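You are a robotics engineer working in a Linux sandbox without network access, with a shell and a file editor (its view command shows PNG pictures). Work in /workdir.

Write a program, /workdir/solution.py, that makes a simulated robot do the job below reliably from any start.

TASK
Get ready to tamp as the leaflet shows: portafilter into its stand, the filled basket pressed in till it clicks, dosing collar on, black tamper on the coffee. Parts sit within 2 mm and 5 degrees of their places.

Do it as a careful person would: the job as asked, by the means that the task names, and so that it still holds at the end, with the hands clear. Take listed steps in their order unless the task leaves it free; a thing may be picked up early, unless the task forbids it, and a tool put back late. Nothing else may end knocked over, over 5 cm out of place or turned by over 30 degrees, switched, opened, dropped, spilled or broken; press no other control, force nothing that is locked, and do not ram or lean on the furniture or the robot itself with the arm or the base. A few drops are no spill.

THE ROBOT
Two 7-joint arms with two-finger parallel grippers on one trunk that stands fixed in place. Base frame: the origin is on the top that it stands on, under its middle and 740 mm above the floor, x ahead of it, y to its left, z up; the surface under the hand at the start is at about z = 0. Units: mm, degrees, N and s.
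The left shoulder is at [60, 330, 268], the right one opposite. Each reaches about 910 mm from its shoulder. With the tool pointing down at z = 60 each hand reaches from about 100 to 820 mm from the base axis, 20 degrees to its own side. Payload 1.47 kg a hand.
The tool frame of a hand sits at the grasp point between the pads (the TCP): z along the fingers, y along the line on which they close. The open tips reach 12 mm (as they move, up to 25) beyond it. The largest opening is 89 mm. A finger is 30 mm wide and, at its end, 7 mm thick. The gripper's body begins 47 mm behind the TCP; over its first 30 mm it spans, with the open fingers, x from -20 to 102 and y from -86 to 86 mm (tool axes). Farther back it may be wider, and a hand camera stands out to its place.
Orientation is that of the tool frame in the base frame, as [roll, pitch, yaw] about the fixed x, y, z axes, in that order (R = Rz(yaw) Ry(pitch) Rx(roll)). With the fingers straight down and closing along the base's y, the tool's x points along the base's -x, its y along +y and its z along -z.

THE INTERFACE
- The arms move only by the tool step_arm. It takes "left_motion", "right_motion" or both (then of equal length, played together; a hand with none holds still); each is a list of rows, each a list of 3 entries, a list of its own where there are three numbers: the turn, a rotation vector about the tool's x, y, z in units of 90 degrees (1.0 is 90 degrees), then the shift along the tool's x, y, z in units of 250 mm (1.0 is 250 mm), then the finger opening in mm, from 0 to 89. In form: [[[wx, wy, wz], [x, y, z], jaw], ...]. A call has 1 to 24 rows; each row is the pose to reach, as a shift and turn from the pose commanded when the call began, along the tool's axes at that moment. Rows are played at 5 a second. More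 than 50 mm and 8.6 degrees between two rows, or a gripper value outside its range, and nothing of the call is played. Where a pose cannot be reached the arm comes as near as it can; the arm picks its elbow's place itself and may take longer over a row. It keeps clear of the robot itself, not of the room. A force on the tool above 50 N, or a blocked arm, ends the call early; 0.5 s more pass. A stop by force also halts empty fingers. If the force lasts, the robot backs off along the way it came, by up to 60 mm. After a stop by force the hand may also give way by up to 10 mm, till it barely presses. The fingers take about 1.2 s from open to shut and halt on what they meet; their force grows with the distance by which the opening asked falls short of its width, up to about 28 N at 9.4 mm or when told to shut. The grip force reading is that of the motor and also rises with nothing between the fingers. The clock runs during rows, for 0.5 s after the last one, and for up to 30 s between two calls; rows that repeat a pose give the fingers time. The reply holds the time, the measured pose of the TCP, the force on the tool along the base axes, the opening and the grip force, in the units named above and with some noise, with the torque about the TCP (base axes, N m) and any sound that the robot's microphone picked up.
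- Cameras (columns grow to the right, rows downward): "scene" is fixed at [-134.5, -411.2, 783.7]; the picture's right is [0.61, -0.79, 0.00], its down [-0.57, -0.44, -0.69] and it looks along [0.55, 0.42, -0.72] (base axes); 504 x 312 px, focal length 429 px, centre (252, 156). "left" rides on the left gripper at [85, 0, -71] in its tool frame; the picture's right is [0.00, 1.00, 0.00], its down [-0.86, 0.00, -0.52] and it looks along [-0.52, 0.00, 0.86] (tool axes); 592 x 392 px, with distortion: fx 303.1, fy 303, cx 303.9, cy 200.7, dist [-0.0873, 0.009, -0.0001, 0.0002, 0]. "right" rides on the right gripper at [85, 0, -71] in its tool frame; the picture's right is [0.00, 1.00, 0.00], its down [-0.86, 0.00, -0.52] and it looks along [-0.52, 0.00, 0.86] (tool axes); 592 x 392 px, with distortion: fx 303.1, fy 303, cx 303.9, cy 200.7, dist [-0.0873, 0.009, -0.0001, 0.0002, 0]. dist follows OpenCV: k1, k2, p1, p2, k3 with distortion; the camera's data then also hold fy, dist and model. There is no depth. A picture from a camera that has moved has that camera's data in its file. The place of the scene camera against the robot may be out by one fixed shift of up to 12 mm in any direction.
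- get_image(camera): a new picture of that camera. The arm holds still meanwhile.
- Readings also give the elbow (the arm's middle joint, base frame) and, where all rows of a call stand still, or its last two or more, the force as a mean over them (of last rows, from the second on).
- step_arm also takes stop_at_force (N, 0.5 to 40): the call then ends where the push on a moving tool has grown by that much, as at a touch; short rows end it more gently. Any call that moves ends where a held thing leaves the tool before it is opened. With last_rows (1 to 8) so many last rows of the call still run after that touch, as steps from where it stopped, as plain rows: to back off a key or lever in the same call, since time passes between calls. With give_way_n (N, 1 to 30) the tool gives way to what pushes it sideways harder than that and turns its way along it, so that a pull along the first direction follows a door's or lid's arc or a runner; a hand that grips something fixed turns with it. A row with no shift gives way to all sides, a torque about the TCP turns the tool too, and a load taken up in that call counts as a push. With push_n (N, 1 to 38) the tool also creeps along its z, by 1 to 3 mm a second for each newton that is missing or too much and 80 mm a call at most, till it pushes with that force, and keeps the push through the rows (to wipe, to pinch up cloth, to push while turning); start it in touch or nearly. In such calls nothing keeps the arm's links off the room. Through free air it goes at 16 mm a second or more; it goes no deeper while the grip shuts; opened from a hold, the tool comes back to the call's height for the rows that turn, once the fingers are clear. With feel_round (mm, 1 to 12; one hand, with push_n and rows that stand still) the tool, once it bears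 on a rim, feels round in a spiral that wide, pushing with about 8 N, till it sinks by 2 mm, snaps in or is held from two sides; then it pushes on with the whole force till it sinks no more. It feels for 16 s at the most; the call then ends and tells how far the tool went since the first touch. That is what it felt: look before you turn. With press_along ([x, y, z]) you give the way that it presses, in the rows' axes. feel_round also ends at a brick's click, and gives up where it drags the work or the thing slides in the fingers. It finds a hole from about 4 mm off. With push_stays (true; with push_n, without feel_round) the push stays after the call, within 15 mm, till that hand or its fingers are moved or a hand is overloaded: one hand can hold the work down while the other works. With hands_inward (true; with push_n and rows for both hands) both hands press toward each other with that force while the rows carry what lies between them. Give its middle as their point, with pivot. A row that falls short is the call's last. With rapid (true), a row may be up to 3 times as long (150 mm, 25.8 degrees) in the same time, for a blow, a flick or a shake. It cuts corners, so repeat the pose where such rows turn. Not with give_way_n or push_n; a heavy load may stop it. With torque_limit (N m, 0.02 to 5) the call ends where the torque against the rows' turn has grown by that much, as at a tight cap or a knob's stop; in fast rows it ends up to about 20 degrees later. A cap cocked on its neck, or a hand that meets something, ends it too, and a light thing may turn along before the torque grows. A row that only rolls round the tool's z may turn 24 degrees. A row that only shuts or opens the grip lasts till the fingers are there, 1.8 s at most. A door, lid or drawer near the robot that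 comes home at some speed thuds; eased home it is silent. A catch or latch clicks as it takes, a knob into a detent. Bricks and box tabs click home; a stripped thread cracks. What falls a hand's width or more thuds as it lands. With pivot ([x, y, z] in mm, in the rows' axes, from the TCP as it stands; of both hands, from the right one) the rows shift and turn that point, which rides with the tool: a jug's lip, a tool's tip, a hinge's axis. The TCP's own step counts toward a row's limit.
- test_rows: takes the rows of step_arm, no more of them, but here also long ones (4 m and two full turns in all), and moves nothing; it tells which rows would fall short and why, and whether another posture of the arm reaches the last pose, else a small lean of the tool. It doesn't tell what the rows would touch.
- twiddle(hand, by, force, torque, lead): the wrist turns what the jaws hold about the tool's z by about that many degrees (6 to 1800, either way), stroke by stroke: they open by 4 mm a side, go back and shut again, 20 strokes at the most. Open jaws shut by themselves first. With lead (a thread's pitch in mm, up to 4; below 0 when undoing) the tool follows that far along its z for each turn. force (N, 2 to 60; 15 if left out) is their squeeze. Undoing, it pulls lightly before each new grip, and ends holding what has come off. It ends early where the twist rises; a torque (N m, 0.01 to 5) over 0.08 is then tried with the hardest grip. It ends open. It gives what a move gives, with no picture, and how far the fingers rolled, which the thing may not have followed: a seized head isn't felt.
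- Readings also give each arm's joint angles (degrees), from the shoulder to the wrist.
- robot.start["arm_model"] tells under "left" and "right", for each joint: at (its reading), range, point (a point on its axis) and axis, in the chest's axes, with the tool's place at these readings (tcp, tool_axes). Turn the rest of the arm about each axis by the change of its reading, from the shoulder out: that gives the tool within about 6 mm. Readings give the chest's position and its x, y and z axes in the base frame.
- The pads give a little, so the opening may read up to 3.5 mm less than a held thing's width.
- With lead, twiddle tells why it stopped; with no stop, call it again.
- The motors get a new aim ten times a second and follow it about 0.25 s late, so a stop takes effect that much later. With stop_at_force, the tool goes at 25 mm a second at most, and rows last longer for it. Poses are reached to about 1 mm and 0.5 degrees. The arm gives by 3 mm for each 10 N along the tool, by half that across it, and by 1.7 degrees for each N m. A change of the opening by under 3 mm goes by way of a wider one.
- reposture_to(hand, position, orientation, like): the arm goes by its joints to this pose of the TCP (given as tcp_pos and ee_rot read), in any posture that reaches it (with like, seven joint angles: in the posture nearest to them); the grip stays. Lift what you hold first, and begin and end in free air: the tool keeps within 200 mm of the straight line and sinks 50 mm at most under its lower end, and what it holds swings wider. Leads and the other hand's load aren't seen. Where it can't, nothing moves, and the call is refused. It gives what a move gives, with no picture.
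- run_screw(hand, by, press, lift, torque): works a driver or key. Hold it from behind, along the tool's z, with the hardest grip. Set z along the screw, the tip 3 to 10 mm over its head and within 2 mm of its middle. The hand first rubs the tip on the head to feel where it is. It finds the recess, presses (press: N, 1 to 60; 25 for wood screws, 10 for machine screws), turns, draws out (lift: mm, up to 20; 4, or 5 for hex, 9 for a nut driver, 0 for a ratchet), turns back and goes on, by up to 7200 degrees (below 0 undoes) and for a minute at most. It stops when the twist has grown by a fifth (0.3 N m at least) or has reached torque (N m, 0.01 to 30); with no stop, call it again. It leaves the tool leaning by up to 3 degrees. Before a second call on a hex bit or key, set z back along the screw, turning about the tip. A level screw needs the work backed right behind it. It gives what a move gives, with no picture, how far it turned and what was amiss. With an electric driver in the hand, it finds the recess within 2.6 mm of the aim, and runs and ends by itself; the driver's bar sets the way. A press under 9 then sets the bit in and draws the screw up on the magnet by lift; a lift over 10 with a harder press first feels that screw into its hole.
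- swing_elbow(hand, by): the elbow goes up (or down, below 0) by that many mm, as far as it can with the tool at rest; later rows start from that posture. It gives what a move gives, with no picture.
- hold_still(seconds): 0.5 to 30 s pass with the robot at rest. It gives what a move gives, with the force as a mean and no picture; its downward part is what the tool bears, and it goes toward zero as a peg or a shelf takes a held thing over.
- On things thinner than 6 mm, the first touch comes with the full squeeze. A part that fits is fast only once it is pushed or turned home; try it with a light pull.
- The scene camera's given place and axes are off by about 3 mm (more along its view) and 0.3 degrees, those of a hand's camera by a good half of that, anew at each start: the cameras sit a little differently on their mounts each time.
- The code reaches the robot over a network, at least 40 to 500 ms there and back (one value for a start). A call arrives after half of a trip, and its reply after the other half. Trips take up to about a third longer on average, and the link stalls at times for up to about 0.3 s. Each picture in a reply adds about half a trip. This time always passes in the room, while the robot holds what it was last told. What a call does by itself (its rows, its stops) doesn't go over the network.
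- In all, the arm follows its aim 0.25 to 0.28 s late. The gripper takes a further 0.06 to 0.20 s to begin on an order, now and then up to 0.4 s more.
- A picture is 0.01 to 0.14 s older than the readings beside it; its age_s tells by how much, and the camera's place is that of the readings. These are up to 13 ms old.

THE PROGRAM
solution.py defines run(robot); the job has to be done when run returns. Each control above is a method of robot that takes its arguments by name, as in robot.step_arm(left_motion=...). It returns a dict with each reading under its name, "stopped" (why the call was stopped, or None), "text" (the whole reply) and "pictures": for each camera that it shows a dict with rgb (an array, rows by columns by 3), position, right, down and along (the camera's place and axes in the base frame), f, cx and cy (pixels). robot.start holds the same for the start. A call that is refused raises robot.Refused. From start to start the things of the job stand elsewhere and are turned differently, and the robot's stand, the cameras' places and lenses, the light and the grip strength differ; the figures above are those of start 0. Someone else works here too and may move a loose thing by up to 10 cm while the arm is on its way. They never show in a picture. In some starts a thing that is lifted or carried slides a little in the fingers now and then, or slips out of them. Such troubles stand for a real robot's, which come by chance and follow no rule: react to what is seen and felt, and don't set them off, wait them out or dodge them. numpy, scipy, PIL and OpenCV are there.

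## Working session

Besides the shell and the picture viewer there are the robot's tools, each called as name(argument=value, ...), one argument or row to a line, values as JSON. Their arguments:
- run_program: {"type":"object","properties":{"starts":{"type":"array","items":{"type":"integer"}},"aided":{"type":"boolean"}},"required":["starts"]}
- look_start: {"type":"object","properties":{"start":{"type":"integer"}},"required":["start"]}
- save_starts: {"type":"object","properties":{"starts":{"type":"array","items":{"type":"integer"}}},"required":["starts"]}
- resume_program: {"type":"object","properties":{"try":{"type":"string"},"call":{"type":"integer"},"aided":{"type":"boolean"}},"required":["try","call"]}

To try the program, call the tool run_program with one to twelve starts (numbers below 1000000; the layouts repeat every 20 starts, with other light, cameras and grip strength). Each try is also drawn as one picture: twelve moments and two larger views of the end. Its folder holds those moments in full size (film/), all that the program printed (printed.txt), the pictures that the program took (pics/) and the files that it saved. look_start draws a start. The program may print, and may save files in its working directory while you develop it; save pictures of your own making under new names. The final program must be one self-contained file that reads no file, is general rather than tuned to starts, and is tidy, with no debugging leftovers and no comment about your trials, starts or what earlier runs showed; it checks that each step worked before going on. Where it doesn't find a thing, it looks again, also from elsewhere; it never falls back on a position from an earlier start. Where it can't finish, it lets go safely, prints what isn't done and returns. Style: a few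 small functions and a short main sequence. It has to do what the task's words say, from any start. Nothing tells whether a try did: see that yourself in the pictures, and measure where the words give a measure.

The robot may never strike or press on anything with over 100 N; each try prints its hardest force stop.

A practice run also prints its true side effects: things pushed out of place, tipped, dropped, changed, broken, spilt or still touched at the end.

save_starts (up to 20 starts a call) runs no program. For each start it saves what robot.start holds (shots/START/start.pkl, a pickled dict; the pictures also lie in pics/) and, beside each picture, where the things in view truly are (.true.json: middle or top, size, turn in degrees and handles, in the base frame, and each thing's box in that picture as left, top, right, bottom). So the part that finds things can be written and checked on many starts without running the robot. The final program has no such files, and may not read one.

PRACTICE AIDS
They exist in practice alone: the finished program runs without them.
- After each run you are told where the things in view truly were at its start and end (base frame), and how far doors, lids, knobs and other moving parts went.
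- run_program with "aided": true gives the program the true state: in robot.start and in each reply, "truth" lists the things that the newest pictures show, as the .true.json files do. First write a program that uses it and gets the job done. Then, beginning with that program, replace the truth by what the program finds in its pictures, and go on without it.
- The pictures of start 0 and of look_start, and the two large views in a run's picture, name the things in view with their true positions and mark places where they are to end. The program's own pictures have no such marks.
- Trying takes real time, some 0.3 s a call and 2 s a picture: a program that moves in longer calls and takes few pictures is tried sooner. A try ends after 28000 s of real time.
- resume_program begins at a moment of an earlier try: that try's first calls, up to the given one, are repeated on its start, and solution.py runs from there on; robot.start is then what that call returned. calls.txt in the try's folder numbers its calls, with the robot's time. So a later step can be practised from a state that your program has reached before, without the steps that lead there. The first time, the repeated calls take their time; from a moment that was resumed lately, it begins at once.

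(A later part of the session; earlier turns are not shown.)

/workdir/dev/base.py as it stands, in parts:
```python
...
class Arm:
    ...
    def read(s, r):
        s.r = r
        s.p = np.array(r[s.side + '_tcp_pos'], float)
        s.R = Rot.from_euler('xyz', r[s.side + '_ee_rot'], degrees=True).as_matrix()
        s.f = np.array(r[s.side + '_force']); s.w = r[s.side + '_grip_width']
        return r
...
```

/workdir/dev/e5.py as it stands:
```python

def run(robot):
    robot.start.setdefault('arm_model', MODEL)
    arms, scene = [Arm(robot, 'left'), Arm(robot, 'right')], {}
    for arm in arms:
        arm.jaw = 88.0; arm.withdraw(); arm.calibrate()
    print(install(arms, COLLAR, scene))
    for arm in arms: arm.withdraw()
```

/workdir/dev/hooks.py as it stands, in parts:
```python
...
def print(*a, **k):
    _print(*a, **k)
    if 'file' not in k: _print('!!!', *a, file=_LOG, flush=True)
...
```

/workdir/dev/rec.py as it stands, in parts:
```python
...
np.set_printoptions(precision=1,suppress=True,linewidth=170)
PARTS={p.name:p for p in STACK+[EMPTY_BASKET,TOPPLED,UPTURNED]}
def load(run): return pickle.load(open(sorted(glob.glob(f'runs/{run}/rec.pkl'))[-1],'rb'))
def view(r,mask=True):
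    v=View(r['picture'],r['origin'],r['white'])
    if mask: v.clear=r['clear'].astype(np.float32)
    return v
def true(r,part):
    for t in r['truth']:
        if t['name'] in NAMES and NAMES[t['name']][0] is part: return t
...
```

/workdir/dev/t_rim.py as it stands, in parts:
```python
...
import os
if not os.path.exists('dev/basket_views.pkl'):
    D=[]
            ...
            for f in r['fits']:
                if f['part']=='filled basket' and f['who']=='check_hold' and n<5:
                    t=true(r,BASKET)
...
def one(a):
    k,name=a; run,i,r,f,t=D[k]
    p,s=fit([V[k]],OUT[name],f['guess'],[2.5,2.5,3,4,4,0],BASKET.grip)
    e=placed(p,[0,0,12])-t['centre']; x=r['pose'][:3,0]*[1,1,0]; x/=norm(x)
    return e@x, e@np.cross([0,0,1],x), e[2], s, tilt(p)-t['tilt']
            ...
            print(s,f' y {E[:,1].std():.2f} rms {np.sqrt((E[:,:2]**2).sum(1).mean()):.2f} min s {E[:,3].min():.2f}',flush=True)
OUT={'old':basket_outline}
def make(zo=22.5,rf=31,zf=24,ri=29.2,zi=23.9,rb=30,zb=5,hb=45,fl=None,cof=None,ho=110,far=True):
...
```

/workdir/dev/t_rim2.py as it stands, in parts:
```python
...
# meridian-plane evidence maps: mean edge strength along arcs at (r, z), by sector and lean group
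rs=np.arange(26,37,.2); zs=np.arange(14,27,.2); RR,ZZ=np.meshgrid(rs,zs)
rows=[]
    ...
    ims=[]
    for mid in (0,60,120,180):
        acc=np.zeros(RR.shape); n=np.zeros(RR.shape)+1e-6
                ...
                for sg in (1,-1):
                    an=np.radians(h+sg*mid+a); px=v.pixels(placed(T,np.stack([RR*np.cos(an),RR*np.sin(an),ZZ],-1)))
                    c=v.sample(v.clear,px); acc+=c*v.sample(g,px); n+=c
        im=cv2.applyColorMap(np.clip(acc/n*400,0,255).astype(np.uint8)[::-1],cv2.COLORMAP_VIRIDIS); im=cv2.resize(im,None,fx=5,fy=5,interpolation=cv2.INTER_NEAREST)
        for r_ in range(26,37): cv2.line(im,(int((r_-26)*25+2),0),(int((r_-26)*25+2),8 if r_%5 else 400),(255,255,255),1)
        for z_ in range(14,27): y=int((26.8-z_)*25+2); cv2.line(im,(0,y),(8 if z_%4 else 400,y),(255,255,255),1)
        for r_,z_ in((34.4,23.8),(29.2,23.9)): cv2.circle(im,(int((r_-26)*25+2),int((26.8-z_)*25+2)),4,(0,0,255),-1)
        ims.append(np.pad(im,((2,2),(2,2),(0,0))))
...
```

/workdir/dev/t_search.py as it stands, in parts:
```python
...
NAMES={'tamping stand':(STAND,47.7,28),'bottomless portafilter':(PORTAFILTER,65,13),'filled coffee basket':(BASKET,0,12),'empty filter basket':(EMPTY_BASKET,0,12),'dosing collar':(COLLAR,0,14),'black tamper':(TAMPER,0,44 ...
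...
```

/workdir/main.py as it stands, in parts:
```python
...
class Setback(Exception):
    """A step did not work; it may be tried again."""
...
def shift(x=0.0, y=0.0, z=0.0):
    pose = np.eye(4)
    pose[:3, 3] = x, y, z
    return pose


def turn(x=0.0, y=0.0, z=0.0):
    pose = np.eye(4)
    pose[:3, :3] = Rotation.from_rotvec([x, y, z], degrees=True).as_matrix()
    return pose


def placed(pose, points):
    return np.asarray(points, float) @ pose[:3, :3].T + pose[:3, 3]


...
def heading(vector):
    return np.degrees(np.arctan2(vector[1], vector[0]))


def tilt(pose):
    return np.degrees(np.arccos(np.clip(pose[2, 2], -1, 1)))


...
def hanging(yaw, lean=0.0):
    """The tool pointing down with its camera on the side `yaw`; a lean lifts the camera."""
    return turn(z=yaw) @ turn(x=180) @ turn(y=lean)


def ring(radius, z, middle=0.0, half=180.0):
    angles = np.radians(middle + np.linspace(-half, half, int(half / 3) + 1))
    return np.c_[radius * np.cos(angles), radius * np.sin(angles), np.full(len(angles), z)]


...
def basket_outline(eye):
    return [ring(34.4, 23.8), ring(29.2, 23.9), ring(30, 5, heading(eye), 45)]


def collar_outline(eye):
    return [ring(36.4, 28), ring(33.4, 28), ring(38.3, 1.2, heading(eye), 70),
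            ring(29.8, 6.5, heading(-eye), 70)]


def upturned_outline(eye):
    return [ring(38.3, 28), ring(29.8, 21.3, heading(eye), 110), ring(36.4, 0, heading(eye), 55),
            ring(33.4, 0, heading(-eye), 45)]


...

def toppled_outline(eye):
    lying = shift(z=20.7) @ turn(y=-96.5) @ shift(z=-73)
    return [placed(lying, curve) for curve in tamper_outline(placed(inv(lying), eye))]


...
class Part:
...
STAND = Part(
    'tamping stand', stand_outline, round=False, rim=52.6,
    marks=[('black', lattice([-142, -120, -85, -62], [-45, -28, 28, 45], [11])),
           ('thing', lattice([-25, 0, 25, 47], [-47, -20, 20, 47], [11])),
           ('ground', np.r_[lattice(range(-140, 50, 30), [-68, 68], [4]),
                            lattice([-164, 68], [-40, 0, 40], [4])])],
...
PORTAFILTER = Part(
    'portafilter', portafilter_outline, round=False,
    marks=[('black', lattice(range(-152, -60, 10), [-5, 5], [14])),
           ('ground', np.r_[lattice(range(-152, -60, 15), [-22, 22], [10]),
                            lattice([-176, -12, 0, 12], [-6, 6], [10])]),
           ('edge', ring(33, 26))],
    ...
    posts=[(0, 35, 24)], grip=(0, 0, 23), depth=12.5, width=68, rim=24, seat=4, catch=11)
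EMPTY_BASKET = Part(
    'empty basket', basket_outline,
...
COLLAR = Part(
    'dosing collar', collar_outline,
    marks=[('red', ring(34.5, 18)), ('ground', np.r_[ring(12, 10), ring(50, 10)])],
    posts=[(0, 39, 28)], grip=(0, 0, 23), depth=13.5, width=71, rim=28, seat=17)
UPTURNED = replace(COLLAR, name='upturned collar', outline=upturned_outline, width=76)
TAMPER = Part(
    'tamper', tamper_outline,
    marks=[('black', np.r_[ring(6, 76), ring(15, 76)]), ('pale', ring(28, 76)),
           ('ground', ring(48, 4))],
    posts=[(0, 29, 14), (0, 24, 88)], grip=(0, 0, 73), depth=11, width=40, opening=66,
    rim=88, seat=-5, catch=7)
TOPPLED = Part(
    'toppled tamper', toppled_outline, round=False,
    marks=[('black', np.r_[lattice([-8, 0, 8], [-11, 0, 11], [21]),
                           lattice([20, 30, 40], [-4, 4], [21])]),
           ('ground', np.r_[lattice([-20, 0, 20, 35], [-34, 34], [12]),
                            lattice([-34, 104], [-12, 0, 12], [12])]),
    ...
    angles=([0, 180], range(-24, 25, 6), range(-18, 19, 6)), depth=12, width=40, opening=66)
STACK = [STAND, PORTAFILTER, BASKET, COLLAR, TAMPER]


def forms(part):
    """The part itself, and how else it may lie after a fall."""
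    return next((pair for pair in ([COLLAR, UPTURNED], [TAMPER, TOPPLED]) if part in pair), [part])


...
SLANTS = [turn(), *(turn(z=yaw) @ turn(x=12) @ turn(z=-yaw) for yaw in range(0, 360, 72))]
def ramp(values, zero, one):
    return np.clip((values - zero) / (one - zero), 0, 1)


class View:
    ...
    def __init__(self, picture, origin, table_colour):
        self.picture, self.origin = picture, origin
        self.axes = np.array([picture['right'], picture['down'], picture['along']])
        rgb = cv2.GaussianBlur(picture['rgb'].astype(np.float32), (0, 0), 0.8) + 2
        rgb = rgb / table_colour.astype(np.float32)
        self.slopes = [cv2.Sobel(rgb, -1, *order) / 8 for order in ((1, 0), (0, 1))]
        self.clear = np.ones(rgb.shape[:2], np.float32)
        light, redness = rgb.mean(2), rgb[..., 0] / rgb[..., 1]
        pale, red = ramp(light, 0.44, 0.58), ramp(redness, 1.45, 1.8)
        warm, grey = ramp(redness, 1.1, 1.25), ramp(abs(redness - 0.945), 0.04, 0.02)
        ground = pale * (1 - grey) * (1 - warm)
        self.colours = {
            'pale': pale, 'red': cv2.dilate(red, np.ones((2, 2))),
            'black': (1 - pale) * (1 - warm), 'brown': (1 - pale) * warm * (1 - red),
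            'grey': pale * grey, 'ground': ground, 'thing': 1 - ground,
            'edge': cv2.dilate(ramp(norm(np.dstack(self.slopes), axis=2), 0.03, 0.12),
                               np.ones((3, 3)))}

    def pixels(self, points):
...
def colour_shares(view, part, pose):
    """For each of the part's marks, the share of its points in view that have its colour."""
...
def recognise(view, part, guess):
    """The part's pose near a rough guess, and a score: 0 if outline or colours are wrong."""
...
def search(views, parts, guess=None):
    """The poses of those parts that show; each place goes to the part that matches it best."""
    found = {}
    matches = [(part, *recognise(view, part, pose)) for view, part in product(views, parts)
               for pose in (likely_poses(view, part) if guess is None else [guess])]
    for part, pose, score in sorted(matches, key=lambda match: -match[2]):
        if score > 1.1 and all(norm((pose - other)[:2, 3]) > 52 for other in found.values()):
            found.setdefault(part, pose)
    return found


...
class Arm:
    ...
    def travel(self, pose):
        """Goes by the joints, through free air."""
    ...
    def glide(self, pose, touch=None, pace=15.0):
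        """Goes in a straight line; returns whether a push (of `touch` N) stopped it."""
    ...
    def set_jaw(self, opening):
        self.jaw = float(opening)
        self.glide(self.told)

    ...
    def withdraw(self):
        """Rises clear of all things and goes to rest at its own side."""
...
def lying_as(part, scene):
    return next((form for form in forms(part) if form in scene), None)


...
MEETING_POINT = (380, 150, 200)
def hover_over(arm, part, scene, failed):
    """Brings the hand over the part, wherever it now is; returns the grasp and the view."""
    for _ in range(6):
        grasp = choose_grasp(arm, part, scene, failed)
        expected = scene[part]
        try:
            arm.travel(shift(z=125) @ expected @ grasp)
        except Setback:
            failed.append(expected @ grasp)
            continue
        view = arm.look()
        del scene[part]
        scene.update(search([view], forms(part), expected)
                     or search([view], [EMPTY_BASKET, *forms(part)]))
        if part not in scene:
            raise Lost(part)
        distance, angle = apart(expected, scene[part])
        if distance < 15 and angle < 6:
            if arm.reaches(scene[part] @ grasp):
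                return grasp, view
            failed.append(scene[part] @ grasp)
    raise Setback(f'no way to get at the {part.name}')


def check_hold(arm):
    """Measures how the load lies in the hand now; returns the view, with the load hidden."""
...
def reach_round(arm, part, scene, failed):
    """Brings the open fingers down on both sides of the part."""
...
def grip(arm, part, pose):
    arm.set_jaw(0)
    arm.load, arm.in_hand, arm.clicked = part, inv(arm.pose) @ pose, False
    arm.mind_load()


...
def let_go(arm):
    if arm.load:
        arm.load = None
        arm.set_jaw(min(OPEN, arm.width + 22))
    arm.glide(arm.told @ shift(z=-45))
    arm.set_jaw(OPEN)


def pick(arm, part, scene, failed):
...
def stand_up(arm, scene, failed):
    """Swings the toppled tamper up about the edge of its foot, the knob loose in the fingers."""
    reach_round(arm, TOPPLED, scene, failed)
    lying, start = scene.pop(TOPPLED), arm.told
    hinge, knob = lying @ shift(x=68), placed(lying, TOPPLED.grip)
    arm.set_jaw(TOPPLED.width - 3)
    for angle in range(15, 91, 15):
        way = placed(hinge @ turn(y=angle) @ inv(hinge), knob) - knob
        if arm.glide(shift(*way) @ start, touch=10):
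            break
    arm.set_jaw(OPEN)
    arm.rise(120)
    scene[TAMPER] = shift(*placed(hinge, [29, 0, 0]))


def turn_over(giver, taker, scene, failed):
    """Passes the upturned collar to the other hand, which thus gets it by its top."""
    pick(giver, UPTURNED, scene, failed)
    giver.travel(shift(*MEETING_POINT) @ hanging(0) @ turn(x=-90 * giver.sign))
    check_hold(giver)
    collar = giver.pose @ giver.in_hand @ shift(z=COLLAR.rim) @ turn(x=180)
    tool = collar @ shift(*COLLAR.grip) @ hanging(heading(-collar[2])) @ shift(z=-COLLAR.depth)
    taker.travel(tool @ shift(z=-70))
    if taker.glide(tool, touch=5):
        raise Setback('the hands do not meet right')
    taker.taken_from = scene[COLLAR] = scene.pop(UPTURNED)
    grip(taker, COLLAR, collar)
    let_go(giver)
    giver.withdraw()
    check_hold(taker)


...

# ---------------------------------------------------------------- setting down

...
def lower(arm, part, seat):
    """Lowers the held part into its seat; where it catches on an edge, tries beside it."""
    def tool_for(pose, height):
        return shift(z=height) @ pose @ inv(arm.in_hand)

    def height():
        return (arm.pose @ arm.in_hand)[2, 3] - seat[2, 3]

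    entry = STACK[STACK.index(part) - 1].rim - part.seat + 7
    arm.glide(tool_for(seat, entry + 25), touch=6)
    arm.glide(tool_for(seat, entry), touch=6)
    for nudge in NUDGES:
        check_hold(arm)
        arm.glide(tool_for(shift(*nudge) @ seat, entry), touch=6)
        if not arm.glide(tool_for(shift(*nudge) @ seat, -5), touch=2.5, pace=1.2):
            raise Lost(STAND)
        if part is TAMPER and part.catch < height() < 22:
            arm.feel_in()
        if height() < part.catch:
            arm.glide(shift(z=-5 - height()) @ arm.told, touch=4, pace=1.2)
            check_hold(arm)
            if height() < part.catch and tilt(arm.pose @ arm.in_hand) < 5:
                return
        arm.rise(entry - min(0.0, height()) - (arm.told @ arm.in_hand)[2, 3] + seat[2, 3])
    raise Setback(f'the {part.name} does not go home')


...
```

View /workdir/pics/a.png

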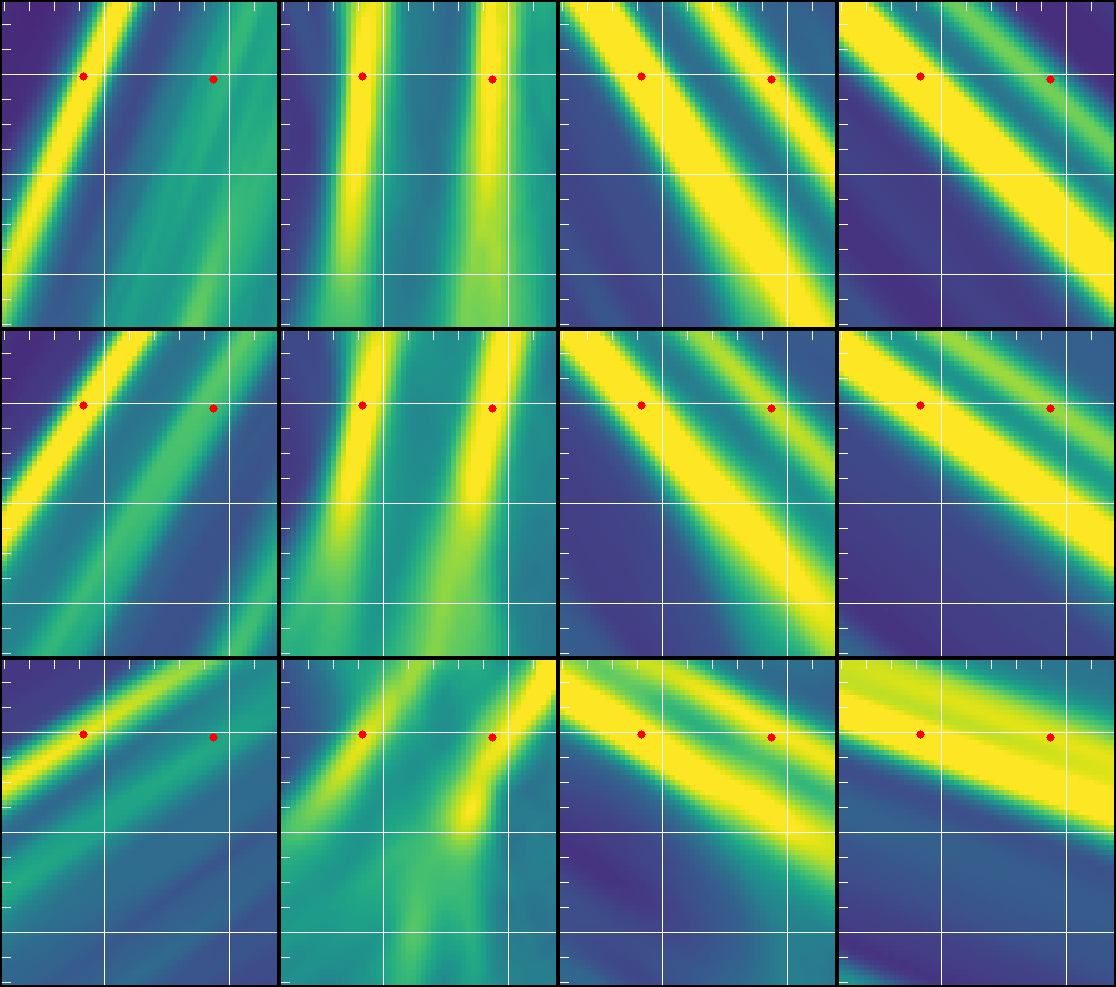

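```bash
cd /workdir && sed -e 's/rs=np.arange(26,37,.2); zs=np.arange(14,27,.2)/rs=np.arange(23,34,.2); zs=np.arange(-2,11,.2)/; s/for mid in (0,60,120,180)/for mid in (0,25,50,180)/; s/an=np.radians(h+sg\*mid+a); px=v.pixels(placed(T,np.stack(\[RR\*np.cos(an),RR\*np.sin(an),ZZ\],-1)))/an=np.radians(h+sg*mid+a); px=v.pixels(placed(T,np.stack([RR*np.cos(an),RR*np.sin(an),ZZ+12*(mid==180)],-1)))/; s/range(26,37): cv2.line(im,(int((r_-26)\*25+2),0),(int((r_-26)/range(23,34): cv2.line(im,(int((r_-23)*25+2),0),(int((r_-23)/; s/range(14,27): y=int((26.8/range(-2,11): y=int((10.8/; s/((34.4,23.8),(29.2,23.9)): cv2.circle(im,(int((r_-26)\*25+2),int((26.8/((30,5),): cv2.circle(im,(int((r_-23)*25+2),int((10.8/' dev/t_rim2.py > dev/t_rim3.py && python3 dev/t_rim3.py && python3 -c "
import cv2; im=cv2.imread('pics/a.png'); cv2.imwrite('pics/a.png',cv2.resize(im,None,fx=.7,fy=.7,interpolation=cv2.INTER_AREA))"
```

```text
(no output)
```

View /workdir/pics/a.png

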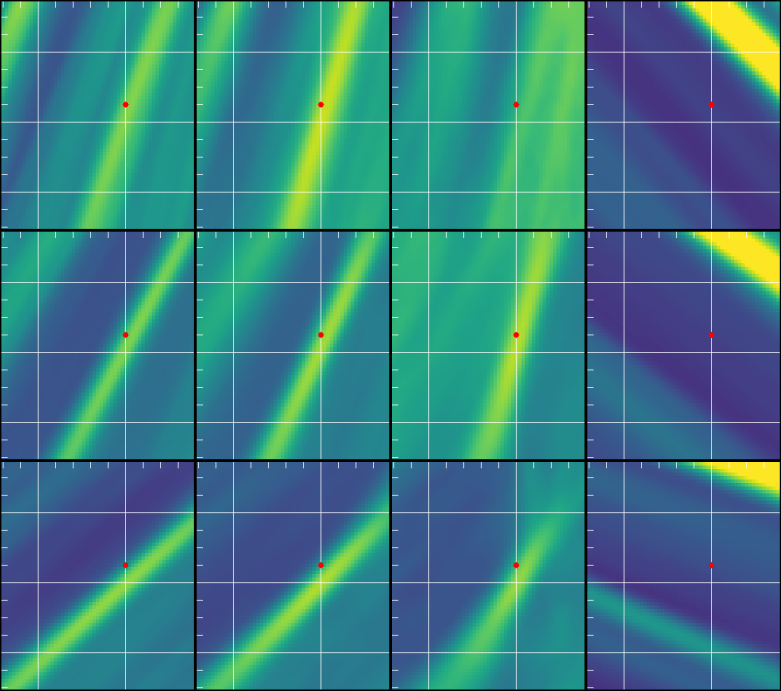

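```bash
cd /workdir && time python3 dev/t_rim.py "
def m(rb=29.4,zb=3.5,hb=45,zi=23.9,zo=23.8,fl=None):
    return lambda eye:[ring(34.4,zo),ring(29.2,zi),ring(rb,zb,heading(eye),hb)]+(flanks([(fl,6),(fl,15)],eye) if fl else [])
OUT.clear(); OUT.update(a=m(),b=m(zi=23.7),c=m(hb=60,zi=23.7),d=m(hb=60,zi=23.7,fl=29.6),e=m(hb=60,zi=23.7,zb=3.2),f=m(hb=55,zi=23.8,zo=23.9,zb=3.3))"
```

```text
a              |17 x +0.18±0.32 z -0.17 t-0.2 s0.66 |65 x +0.14±0.56 z -0.06 t0.3 s0.69 |44 x -0.39±0.62 z -0.39 t0.3 s0.66 |51 x +0.24±1.11 z -0.02 t0.1 s0.62  y 0.36 rms 0.88 min s 0.43
b              |17 x +0.11±0.42 z -0.19 t-0.2 s0.64 |65 x +0.18±0.52 z +0.09 t0.2 s0.68 |44 x -0.21±0.61 z -0.14 t0.3 s0.67 |51 x +0.36±1.16 z +0.18 t0.1 s0.65  y 0.38 rms 0.89 min s 0.39
c              |17 x +0.22±0.48 z -0.03 t-0.1 s0.62 |65 x +0.30±0.56 z +0.19 t0.2 s0.66 |44 x -0.09±0.64 z -0.06 t0.3 s0.66 |51 x +0.40±0.51 z +0.19 t0.0 s0.65  y 0.36 rms 0.73 min s 0.48
d              |17 x +0.29±0.51 z +0.02 t-0.1 s0.59 |65 x +0.27±0.56 z +0.17 t0.2 s0.63 |44 x +0.11±0.73 z +0.07 t0.4 s0.63 |51 x +0.92±0.53 z +0.44 t0.1 s0.63  y 0.35 rms 0.87 min s 0.44
e              |17 x +0.14±0.46 z -0.14 t-0.4 s0.63 |65 x +0.21±0.50 z +0.11 t0.2 s0.67 |44 x -0.25±0.50 z -0.14 t0.3 s0.67 |51 x +0.19±0.96 z +0.15 t0.1 s0.66  y 0.34 rms 0.78 min s 0.39
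f              |17 x +0.12±0.42 z -0.24 t-0.2 s0.64 |65 x +0.15±0.55 z -0.02 t0.2 s0.67 |44 x -0.30±0.55 z -0.27 t0.3 s0.68 |51 x +0.01±0.60 z -0.03 t0.0 s0.66  y 0.35 rms 0.68 min s 0.46
real	1m22.969s
user	2m37.862s
sys	0m2.392s
```

```bash
cd /workdir && sed -i 's/return \[ring(34.4, 23.8), ring(29.2, 23.9), ring(30, 5, heading(eye), 45)\]/return [ring(34.4, 23.9), ring(29.2, 23.8), ring(29.4, 3.3, heading(eye), 55)]/' main.py && python3 - <<'E'
import sys; sys.path.insert(0,'dev')
from rec import *
from collections import defaultdict
S=defaultdict(list)
for run in sorted(r[5:] for r in glob.glob('runs/02[135]_*')):
    for r in load(run):
        for f in r['fits']:
            part=PARTS.get(f['part']); t=true(r,part) if part else None
            if t is None or f['who'] not in('check_hold','aim','inspect','centre') or f['sup']<.34: continue
            _,off,h=NAMES[t['name']]
            e=placed(f['pose'],[-off,0,h])-t['centre']; x=r['pose'][:3,0]*[1,1,0]; x/=norm(x)
            S[f['part'],f['who']].append((np.degrees(np.arcsin(-r['pose'][2,0])),e@x,e@np.cross([0,0,1],x),e[2],f['sup']))
for k in sorted(S):
    E=np.array(S[k]); s=f'{k[0][:11]:11s} {k[1][:7]:7s}'
    for lo,hi in((-30,-6),(-6,6),(6,16),(16,30)):
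        m=(E[:,0]>lo)&(E[:,0]<=hi)
        s+=f' |{m.sum():3d} x {E[m,1].mean():+.2f}±{E[m,1].std():.2f} z {E[m,3].mean():+.1f}' if m.any() else ' |'+' '*24
    print(s,f'y ±{E[:,2].std():.2f} minsup {E[:,4].min():.2f}')
E
```

```text
dosing coll aim     |  5 x -0.09±0.34 z -0.7 | 28 x +0.39±0.63 z +0.0 |  2 x -0.11±0.15 z -0.3 |                         y ±0.45 minsup 0.55
dosing coll check_h |  2 x -0.26±0.15 z +0.4 |142 x +0.13±0.48 z +0.1 | 30 x +0.36±0.47 z +0.3 | 10 x +1.61±0.52 z +0.7 y ±0.35 minsup 0.45
dosing coll inspect |                         | 27 x -0.26±0.47 z -0.2 |  6 x +0.00±0.26 z +0.1 |  2 x +1.18±0.66 z +0.8 y ±0.39 minsup 0.56
filled bask aim     |                         | 27 x +0.09±0.45 z -0.1 |  6 x +0.43±0.63 z -0.4 |  2 x +0.80±0.21 z +0.3 y ±0.41 minsup 0.56
filled bask check_h | 17 x +0.08±0.36 z -0.3 | 81 x +0.18±0.52 z -0.1 | 68 x +0.46±1.09 z +0.1 | 73 x +1.48±0.94 z +0.4 y ±0.39 minsup 0.46
filled bask inspect |  5 x +0.40±0.35 z +0.2 | 46 x +0.24±0.58 z -0.1 | 10 x +0.27±0.43 z -0.2 |  9 x +0.53±0.68 z -0.2 y ±0.43 minsup 0.53
portafilter aim     |  5 x +0.12±0.41 z +0.7 | 11 x +0.28±0.65 z -0.4 |  9 x +0.45±1.23 z -0.1 | 11 x +0.71±0.79 z -0.5 y ±1.04 minsup 0.40
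portafilter check_h |  5 x +0.58±0.12 z +1.2 |208 x +0.57±0.41 z +0.6 |  5 x +0.87±0.37 z +0.6 |                         y ±0.38 minsup 0.43
portafilter inspect |  3 x +0.77±0.09 z +1.6 | 32 x +0.73±0.36 z +0.5 |  1 x +0.49±0.00 z +0.2 |                         y ±0.51 minsup 0.46
tamper      check_h | 15 x -0.36±0.38 z -0.3 |159 x +0.56±0.73 z +0.5 |  4 x +0.32±0.99 z -0.2 |                         y ±0.36 minsup 0.39
tamper      inspect |  5 x +0.37±0.50 z -0.5 | 29 x -0.12±0.55 z +0.3 |  1 x +0.85±0.00 z +0.3 |                         y ±0.38 minsup 0.39
tamping sta aim     |                         | 35 x +0.19±0.70 z -0.3 |  1 x +0.33±0.00 z -0.4 |                         y ±0.66 minsup 0.49
tamping sta centre  |  1 x -1.07±0.00 z +0.3 | 34 x +0.08±0.76 z -0.2 |                         |                         y ±0.36 minsup 0.36
```

```bash
cd /workdir && sed -e "s/basket_views/collar_views/g; s/'filled basket'/'dosing collar'/; s/BASKET/COLLAR/g; s/\[0,0,12\]/[0,0,14]/; s/OUT={'old':basket_outline}/OUT={'old':collar_outline}/; s/02\[135\]_/0[12][1358]_/" dev/t_rim.py > dev/t_col.py && time python3 dev/t_col.py "
def m(rb=38.3,zb=1.2,ri=29.8,zi=6.5,zt=28):
    return lambda eye:[ring(36.4,zt),ring(33.4,zt),ring(rb,zb,heading(eye),70),ring(ri,zi,heading(-eye),70)]
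OUT.update(a=m(rb=38,zb=.5),b=m(rb=37.8,zb=0),c=m(rb=38.3,zb=.5),d=m(rb=38,zb=.3,zi=6))" 2>&1 | grep -v -i warn
```

```text
Traceback (most recent call last):
  File "/workdir/dev/t_col.py", line 8, in <module>
    R=load(run); n=0
  File "/workdir/dev/rec.py", line 6, in load
    def load(run): return pickle.load(open(sorted(glob.glob(f'runs/{run}/rec.pkl'))[-1],'rb'))
                                           ~~~~~~~~~~~~~~~~~~~~~~~~~~~~~~~~~~~~~~~~^^^^
IndexError: list index out of range
real	0m0.721s
user	0m0.517s
sys	0m0.361s
```

```bash
cd /workdir && sed -i "s/0\[12\]\[1358\]_/02[135]_/" dev/t_col.py && time python3 dev/t_col.py "
def m(rb=38.3,zb=1.2,ri=29.8,zi=6.5,zt=28):
    return lambda eye:[ring(36.4,zt),ring(33.4,zt),ring(rb,zb,heading(eye),70),ring(ri,zi,heading(-eye),70)]
OUT.update(a=m(rb=38,zb=.5),b=m(rb=37.8,zb=0),c=m(rb=38.3,zb=.5),d=m(rb=38,zb=.3,zi=6))" 2>&1 | grep -v -i warn
```

```text
  m=(lean>lo)&(lean<=hi); s+=f' |{m.sum()} x {E[m,0].mean():+.2f}±{E[m,0].std():.2f} z {E[m,2].mean():+.2f} t{E[m,4].mean():.1f} s{E[m,3].mean():.2f}'
  ret = ret.dtype.type(ret / rcount)
  ret = _var(a, axis=axis, dtype=dtype, out=out, ddof=ddof,
  arrmean = um.true_divide(arrmean, div, out=arrmean,
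  ret = ret.dtype.type(ret / rcount)
old            |0 x +nan±nan z +nan tnan snan |136 x +0.14±0.48 z +0.08 t0.1 s0.68 |30 x +0.36±0.47 z +0.31 t0.1 s0.61 |9 x +0.93±1.59 z +0.50 t-19.4 s0.54  y 0.35 rms 0.75 min s 0.34
a              |0 x +nan±nan z +nan tnan snan |136 x +0.21±0.49 z +0.14 t0.1 s0.68 |30 x +0.40±0.54 z +0.34 t0.1 s0.63 |9 x +0.88±1.18 z +0.57 t-19.6 s0.58  y 0.35 rms 0.73 min s 0.34
b              |0 x +nan±nan z +nan tnan snan |136 x +0.27±0.48 z +0.21 t0.2 s0.69 |30 x +0.36±0.53 z +0.33 t0.1 s0.63 |9 x +0.83±1.22 z +0.57 t-19.7 s0.58  y 0.35 rms 0.74 min s 0.35
c              |0 x +nan±nan z +nan tnan snan |136 x -0.00±0.48 z +0.00 t0.1 s0.69 |30 x +0.13±0.54 z +0.21 t0.1 s0.63 |9 x +0.54±1.21 z +0.46 t-19.7 s0.58  y 0.36 rms 0.67 min s 0.34
d              |0 x +nan±nan z +nan tnan snan |136 x +0.11±0.50 z +0.12 t0.2 s0.66 |30 x +0.29±0.60 z +0.34 t0.1 s0.61 |9 x +0.80±1.22 z +0.64 t-19.7 s0.56  y 0.35 rms 0.72 min s 0.34
real	1m10.988s
user	2m13.035s
sys	0m2.290s
```

```bash
cd /workdir && sed -i 's/ring(38.3, 1.2, heading(eye), 70)/ring(38.3, 0.5, heading(eye), 70)/' main.py && cat > dev/t_form.py <<'E'
import sys; sys.path.insert(0,'dev')
from rec import *
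from multiprocessing import Pool
def one(run):
    out=[]
    for i,r in enumerate(load(run)):
        t=true(r,COLLAR)
        if t is None or t['centre'][2]>40 or r['who'] not in('hover_over','survey'): continue
        if r['who']=='hover_over' and not any('collar' in f['part'] for f in r['fits']): continue
        if r['who']=='survey' and (r['side']=='left' or sum(o[0]=='s' for o in out)>0 and t['tilt']<90): continue
        v=view(r); g=shift(*np.array(t['centre'])-[0,0,14])@shift(1,1,-2)
        s=[max(recognise(v,p,g@shift(z=23)@sl@shift(z=-23))[1] for sl in (SLANTS if r['who']=='survey' else SLANTS[:1])) for p in (COLLAR,UPTURNED)]
        out.append((r['who'][0],t['tilt']>90,round(s[0]-s[1],2)))
    return out
with Pool() as P: O=sum(P.map(one,sorted(r[5:] for r in glob.glob('runs/02[1345]_*'))),[])
for w in 'sh':
    for up in (False,True): print(w,'upturned' if up else 'upright',sorted(float(o[2]) for o in O if o[0]==w and o[1]==up))
E
time python3 dev/t_form.py
```

```text
s upright [-0.26, -0.24, -0.12, -0.07, -0.07, -0.07, -0.06, -0.03, -0.03, -0.02, -0.02, -0.0, 0.0, 0.01, 0.01, 0.01, 0.02, 0.02, 0.04, 0.04, 0.04, 0.04, 0.05, 0.06, 0.06, 0.07, 0.07, 0.07, 0.09, 0.09, 0.09, 0.1, 0.11, 0.11, 0.12, 0.12]
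s upturned [-0.27, -0.25, -0.18]
h upright [0.09, 0.13, 0.13, 0.15, 0.15, 0.15, 0.16, 0.19, 0.19, 0.2, 0.21, 0.22, 0.22, 0.23, 0.24, 0.24, 0.24, 0.25, 0.25, 0.25, 0.25, 0.25, 0.27, 0.27, 0.27, 0.27, 0.27, 0.27, 0.28, 0.28, 0.28, 0.29, 0.29, 0.29, 0.29, 0.29, 0.29, 0.29, 0.31, 0.32, 0.33, 0.33, 0.33, 0.34, 0.35, 0.35, 0.35, 0.36, 0.38, 0.39]
h upturned [-0.26, -0.25, -0.25]
real	0m46.227s
user	1m29.846s
sys	0m1.223s
```

```bash
cd /workdir && cp main.py dev/main_v3.py && python3 - <<'E'
s=open('main.py').read()
def rep(a,b,n=1):
    global s
    assert s.count(a)==n,(a,s.count(a)); s=s.replace(a,b)
rep('''def collar_outline(eye):''','''def upturned_basket_outline(eye):
    return [ring(26.2, 24), ring(29.4, 20.7, heading(-eye), 60), ring(34.4, 0.5, heading(eye), 90),
            ring(30, 1.2, heading(eye), 60)]


def collar_outline(eye):''')
rep('def upturned_outline(eye):','def upturned_collar_outline(eye):')
rep('def toppled_outline(eye):','def toppled_tamper_outline(eye):')
rep('''EMPTY_BASKET = Part(''','''UPTURNED_BASKET = replace(
    BASKET, name='upturned basket', outline=upturned_basket_outline,
    marks=[('pale', np.r_[ring(8, 24), ring(18, 24)]), ('edge', ring(26.5, 24)),
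           ('ground', ring(48, 10))], grip=(0, 0, 17), width=59)
EMPTY_BASKET = Part(''')
rep("UPTURNED = replace(COLLAR, name='upturned collar', outline=upturned_outline, width=76)",
    "UPTURNED_COLLAR = replace(\n    COLLAR, name='upturned collar', outline=upturned_collar_outline, width=76)")
rep("""TOPPLED = Part(
    'toppled tamper', toppled_outline,""","""TOPPLED_TAMPER = Part(
    'toppled tamper', toppled_tamper_outline,""")
rep('''STACK = [STAND, PORTAFILTER, BASKET, COLLAR, TAMPER]
''','''STACK = [STAND, PORTAFILTER, BASKET, COLLAR, TAMPER]
FALLEN = {BASKET: UPTURNED_BASKET, COLLAR: UPTURNED_COLLAR, TAMPER: TOPPLED_TAMPER}
''')
rep("    return next((pair for pair in ([COLLAR, UPTURNED], [TAMPER, TOPPLED]) if part in pair), [part])",
    "    return next((pair for pair in FALLEN.items() if part in pair), [part])")
rep('''    for part, pose, score in sorted(matches, key=lambda match: -match[2]):
''','''    matches.sort(key=lambda match: 0.1 * (match[0] in FALLEN.values()) - match[2])
    for part, pose, score in matches:
''')
rep('''    reach_round(arm, TOPPLED, scene, failed)
    lying, start = scene.pop(TOPPLED), arm.told
    hinge, knob = lying @ shift(x=68), placed(lying, TOPPLED.grip)
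    arm.set_jaw(TOPPLED.width - 3)''','''    reach_round(arm, TOPPLED_TAMPER, scene, failed)
    lying, start = scene.pop(TOPPLED_TAMPER), arm.told
    hinge, knob = lying @ shift(x=68), placed(lying, TOPPLED_TAMPER.grip)
    arm.set_jaw(TAMPER.width - 3)''')
a=s.index('def turn_over('); b=s.index('# ---------------------------------------------------------------- setting down')
s=s[:a]+'''def turn_over(giver, taker, part, scene, failed):
    """Passes an upturned part to the other hand, which thus gets it by its top."""
    pick(giver, FALLEN[part], scene, failed)
    giver.travel(shift(*MEETING_POINT) @ hanging(0) @ turn(x=-90 * giver.sign))
    check_hold(giver)
    pose = giver.pose @ giver.in_hand @ shift(z=part.rim) @ turn(x=180)
    tool = pose @ shift(*part.grip) @ hanging(heading(-pose[2])) @ shift(z=-part.depth)
    taker.travel(tool @ shift(z=-70))
    if taker.glide(tool, touch=5):
        raise Setback('the hands do not meet right')
    taker.taken_from = scene[part] = scene.pop(FALLEN[part])
    grip(taker, part, pose)
    let_go(giver)
    giver.withdraw()
    check_hold(taker)


def fetch(arms, part, scene, failed):
    """Gets the part into a hand, the right way up; returns that arm."""
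    for arm in arms:
        arm.withdraw()
    form = lying_as(part, scene)
    arm, other = arms if scene[form][1, 3] > 0 else arms[::-1]
    if form is TOPPLED_TAMPER:
        stand_up(arm, scene, failed)
    elif form is not part:
        turn_over(arm, other, part, scene, failed)
        return other
    pick(arm, part, scene, failed)
    return arm


'''+s[b:]
rep("tilt(arm.pose @ arm.in_hand) < 5","tilt(arm.pose @ arm.in_hand) < 9")
open('main.py','w').write(s)
E
sed -i 's/STACK+\[EMPTY_BASKET,TOPPLED,UPTURNED\]/STACK+[EMPTY_BASKET,*FALLEN.values()]/' dev/rec.py
cat > dev/t_form2.py <<'E'
import sys; sys.path.insert(0,'dev')
from rec import *
from multiprocessing import Pool
def one(run):
    out=[]; n=0
    for i,r in enumerate(load(run)):
        if r['who']=='hover_over':
            F=[f for f in r['fits'] if f['sup']>1.1]
            if not F: continue
            f=max(F,key=lambda f:f['sup']); v=view(r); p=PARTS[f['part']]
            out.append(('hover '+p.name+' - empty',round(f['sup']-recognise(v,EMPTY_BASKET,f['guess'])[1],2)))
            if p is BASKET: out.append(('hover basket as upturned',round(recognise(v,UPTURNED_BASKET,f['guess'])[1],2)))
        if r['who']=='survey' and r['side']=='right' and (n<1 or run=='025_start46' and 22<i<30):
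            n+=1; v=view(r); found=search([v],[STAND,EMPTY_BASKET,*forms(BASKET),*STACK[3:]])
            t=true(r,BASKET)
            out.append(('survey upturned '+str(t and t['tilt']>90),tuple(found[UPTURNED_BASKET][:3,3].round().tolist()) if UPTURNED_BASKET in found else None))
    return out
with Pool() as P: O=sum(P.map(one,sorted(r[5:] for r in glob.glob('runs/02[135]_*'))),[])
for k in sorted({o[0] for o in O}):
    x=[o[1] for o in O if o[0]==k]
    print(k,len(x),[float(y) for y in sorted(x)[:5]+sorted(x)[-3:]] if k[0]=='h' else [y for y in x if y])
E
time python3 dev/t_form2.py
```

```text
hover basket as upturned 56 [0.0, 0.0, 0.0, 0.0, 0.0, 0.0, 0.0, 0.0]
hover dosing collar - empty 52 [-0.08, -0.04, 0.42, 0.44, 0.46, 1.51, 1.52, 1.53]
hover filled basket - empty 56 [1.29, 1.29, 1.3, 1.3, 1.31, 1.67, 1.69, 1.73]
hover portafilter - empty 42 [0.12, 0.15, 0.22, 0.23, 0.27, 1.47, 1.5, 1.51]
hover tamper - empty 42 [1.33, 1.35, 1.38, 1.39, 1.39, 1.61, 1.62, 1.65]
survey upturned False 36 [(150.0, 103.0, 7.0), (282.0, -150.0, 3.0), (283.0, -151.0, 3.0), (150.0, 102.0, 6.0), (297.0, -162.0, 4.0), (295.0, 120.0, 5.0)]
survey upturned True 4 [(101.0, -193.0, 3.0), (102.0, -192.0, 3.0), (102.0, -194.0, 4.0)]
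real	4m25.796s
user	8m48.019s
sys	0m0.467s
```

```bash
cd /workdir && python3 - <<'E'
s=open('main.py').read()
def rep(a,b,n=1):
    global s
    assert s.count(a)==n,(a,s.count(a)); s=s.replace(a,b)
rep("""        self.colours = {
            'pale': pale, 'red': cv2.dilate(red, np.ones((2, 2))),
            'black': (1 - pale) * (1 - warm), 'brown': (1 - pale) * warm * (1 - red),
            'grey': pale * grey, 'ground': ground, 'thing': 1 - ground,
            'edge': cv2.dilate(ramp(norm(np.dstack(self.slopes), axis=2), 0.03, 0.12),
                               np.ones((3, 3)))}
""","""        edge = cv2.dilate(ramp(norm(np.dstack(self.slopes), axis=2), 0.03, 0.12), np.ones((3, 3)))
        self.colours = {
            'pale': pale, 'red': cv2.dilate(red, np.ones((2, 2))),
            'black': (1 - pale) * (1 - warm), 'brown': (1 - pale) * warm * (1 - red),
            'ground': ground, 'thing': 1 - ground, 'edge': edge, 'plain': pale * (1 - edge)}
""")
rep("marks=[('pale', np.r_[ring(8, 24), ring(18, 24)]), ('edge', ring(26.5, 24)),","marks=[('plain', np.r_[ring(10, 24), ring(16, 24)]), ('edge', ring(26.5, 24)),")
open('main.py','w').write(s)
E
grep -n "'grey'" main.py
cat > dev/t_form3.py <<'E'
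import sys; sys.path.insert(0,'dev')
from rec import *
from multiprocessing import Pool
def one(run):
    out=[]; n={}
    for i,r in enumerate(load(run)):
        if r['who'] not in('hover_over','survey') or r['side']=='left': continue
        for part in (EMPTY_BASKET,BASKET):
            t=true(r,part)
            if t is None or (part is BASKET and t['tilt']<90): continue
            key=(r['who'],part.name); n[key]=n.get(key,0)+1
            if n[key]>(2 if part is EMPTY_BASKET else 4): continue
            v=view(r); g=shift(*np.array(t['centre'][:2]),4)
            u=[recognise(v,UPTURNED_BASKET,g@shift(z=17)@sl@shift(z=-17)) for sl in SLANTS]; p,s=max(u,key=lambda x:x[1])
            out.append((key,round(s,2),round(recognise(v,EMPTY_BASKET,g)[1],2),round(colour_shares(v,UPTURNED_BASKET,p)[0],2)))
    return out
with Pool() as P: O=sum(P.map(one,sorted(r[5:] for r in glob.glob('runs/02[135]_*'))),[])
for k in sorted({o[0] for o in O}):
    x=[tuple(map(float,o[1:])) for o in O if o[0]==k]
    print(k,len(x),sorted(x)[-7:])
E
time python3 dev/t_form3.py
```

```text
('hover_over', 'empty basket') 71 [(0.0, 1.65, 0.3700000047683716), (0.0, 1.66, 0.3199999928474426), (0.0, 1.66, 0.3499999940395355), (0.0, 1.67, 0.2199999988079071), (0.0, 1.68, 0.20000000298023224), (0.0, 1.68, 0.36000001430511475), (1.08, 1.5, 0.8500000238418579)]
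('survey', 'empty basket') 72 [(1.45, 1.43, 0.9300000071525574), (1.45, 1.53, 0.8299999833106995), (1.45, 1.54, 0.8999999761581421), (1.46, 1.42, 0.8899999856948853), (1.46, 1.6, 0.9900000095367432), (1.49, 1.5, 0.9300000071525574), (1.52, 1.42, 0.9700000286102295)]
('survey', 'filled basket') 4 [(0.0, 0.0, 0.0), (1.53, 1.28, 1.0), (1.53, 1.36, 1.0), (1.57, 1.16, 1.0)]
real	0m56.878s
user	1m51.411s
sys	0m1.219s
```

```bash
cd /workdir && python3 - <<'E'
s=open('main.py').read()
def rep(a,b,n=1):
    global s
    assert s.count(a)==n,(a,s.count(a)); s=s.replace(a,b)
rep("""        del scene[part]
        scene.update(search""","""        for form in forms(part):
            scene.pop(form, None)
        scene.update(search""")
open('main.py','w').write(s)
E
sed 's/COLLAR/BASKET/' dev/e5.py > dev/e6.py; cat main.py dev/model.py dev/e6.py dev/hooks.py > solution.py; python3 -c "import solution"; rm -f log.txt; sed -n 95,104p runs/025_start46/calls.txt | cut -c1-120
```

```text
95 167.5 s hold_still
96 167.7 s get_image
97 170.1 s step_arm
98 171.3 s hold_still
99 171.5 s get_image
100 173.8 s step_arm
101 175.7 s step_arm
102 177.8 s step_arm
103 180.0 s reposture_to
104 181.9 s reposture_to
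```

resume_program(
  try="025_start46",
  call=101,
  aided=true,
)

```text
start 46: the program ran to its end; ended at 472 s after 171 calls; force stops 0; side effects: none; picture: runs/026_start46/film.png
truly, at the start (base frame, mm): tamping stand middle [336.0, 113.0, 28.0], turned -88.0 degrees; bottomless portafilter middle [273.0, 329.0, 21.0], turned -37.0 degrees; dosing collar middle [343.0, -173.0, 22.0], turned -114.0 degrees; black tamper middle [491.0, -176.0, 48.0], turned -50.0 degrees; filled coffee basket middle [225.0, -152.0, 20.0], turned 126.0 degrees; tamping fittings board middle [341.0, -90.0, 4.0], turned -89.0 degrees; empty filter basket middle [280.0, -39.0, 20.0], turned -89.0 degrees; tamping leaflet middle [614.0, 95.0, 133.0], turned -88.0 degrees; tamping parts board middle [340.0, 310.0, 4.0], turned -90.0 degrees
truly, at the end (base frame, mm): tamping stand middle [336.0, 113.0, 28.0], turned -88.0 degrees; bottomless portafilter middle [318.0, 112.0, 53.0], turned -88.0 degrees; dosing collar middle [343.0, -173.0, 22.0], turned -114.0 degrees; black tamper middle [491.0, -176.0, 48.0], turned -50.0 degrees; filled coffee basket middle [383.0, 114.0, 56.0], turned -138.0 degrees; tamping parts board middle [340.0, 310.0, 4.0], turned -90.0 degrees; green t-shirt middle [252.0, 733.0, 44.0], its own corners (two of the hem, then the upper outer ends) [[244.0, 827.0, 4.0], [271.0, 723.0, 2.0], [123.0, 814.0, 12.0], [312.0, 802.0, 1.0]], the middle of its top edge [220.0, 623.0, 4.0], 12% lying open
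filled basket: the upturned basket is not in the hand
filled basket: the filled basket is not in the hand
filled basket: the filled basket is not in the hand
filled basket: the fingers do not get round the upturned basket
True
```

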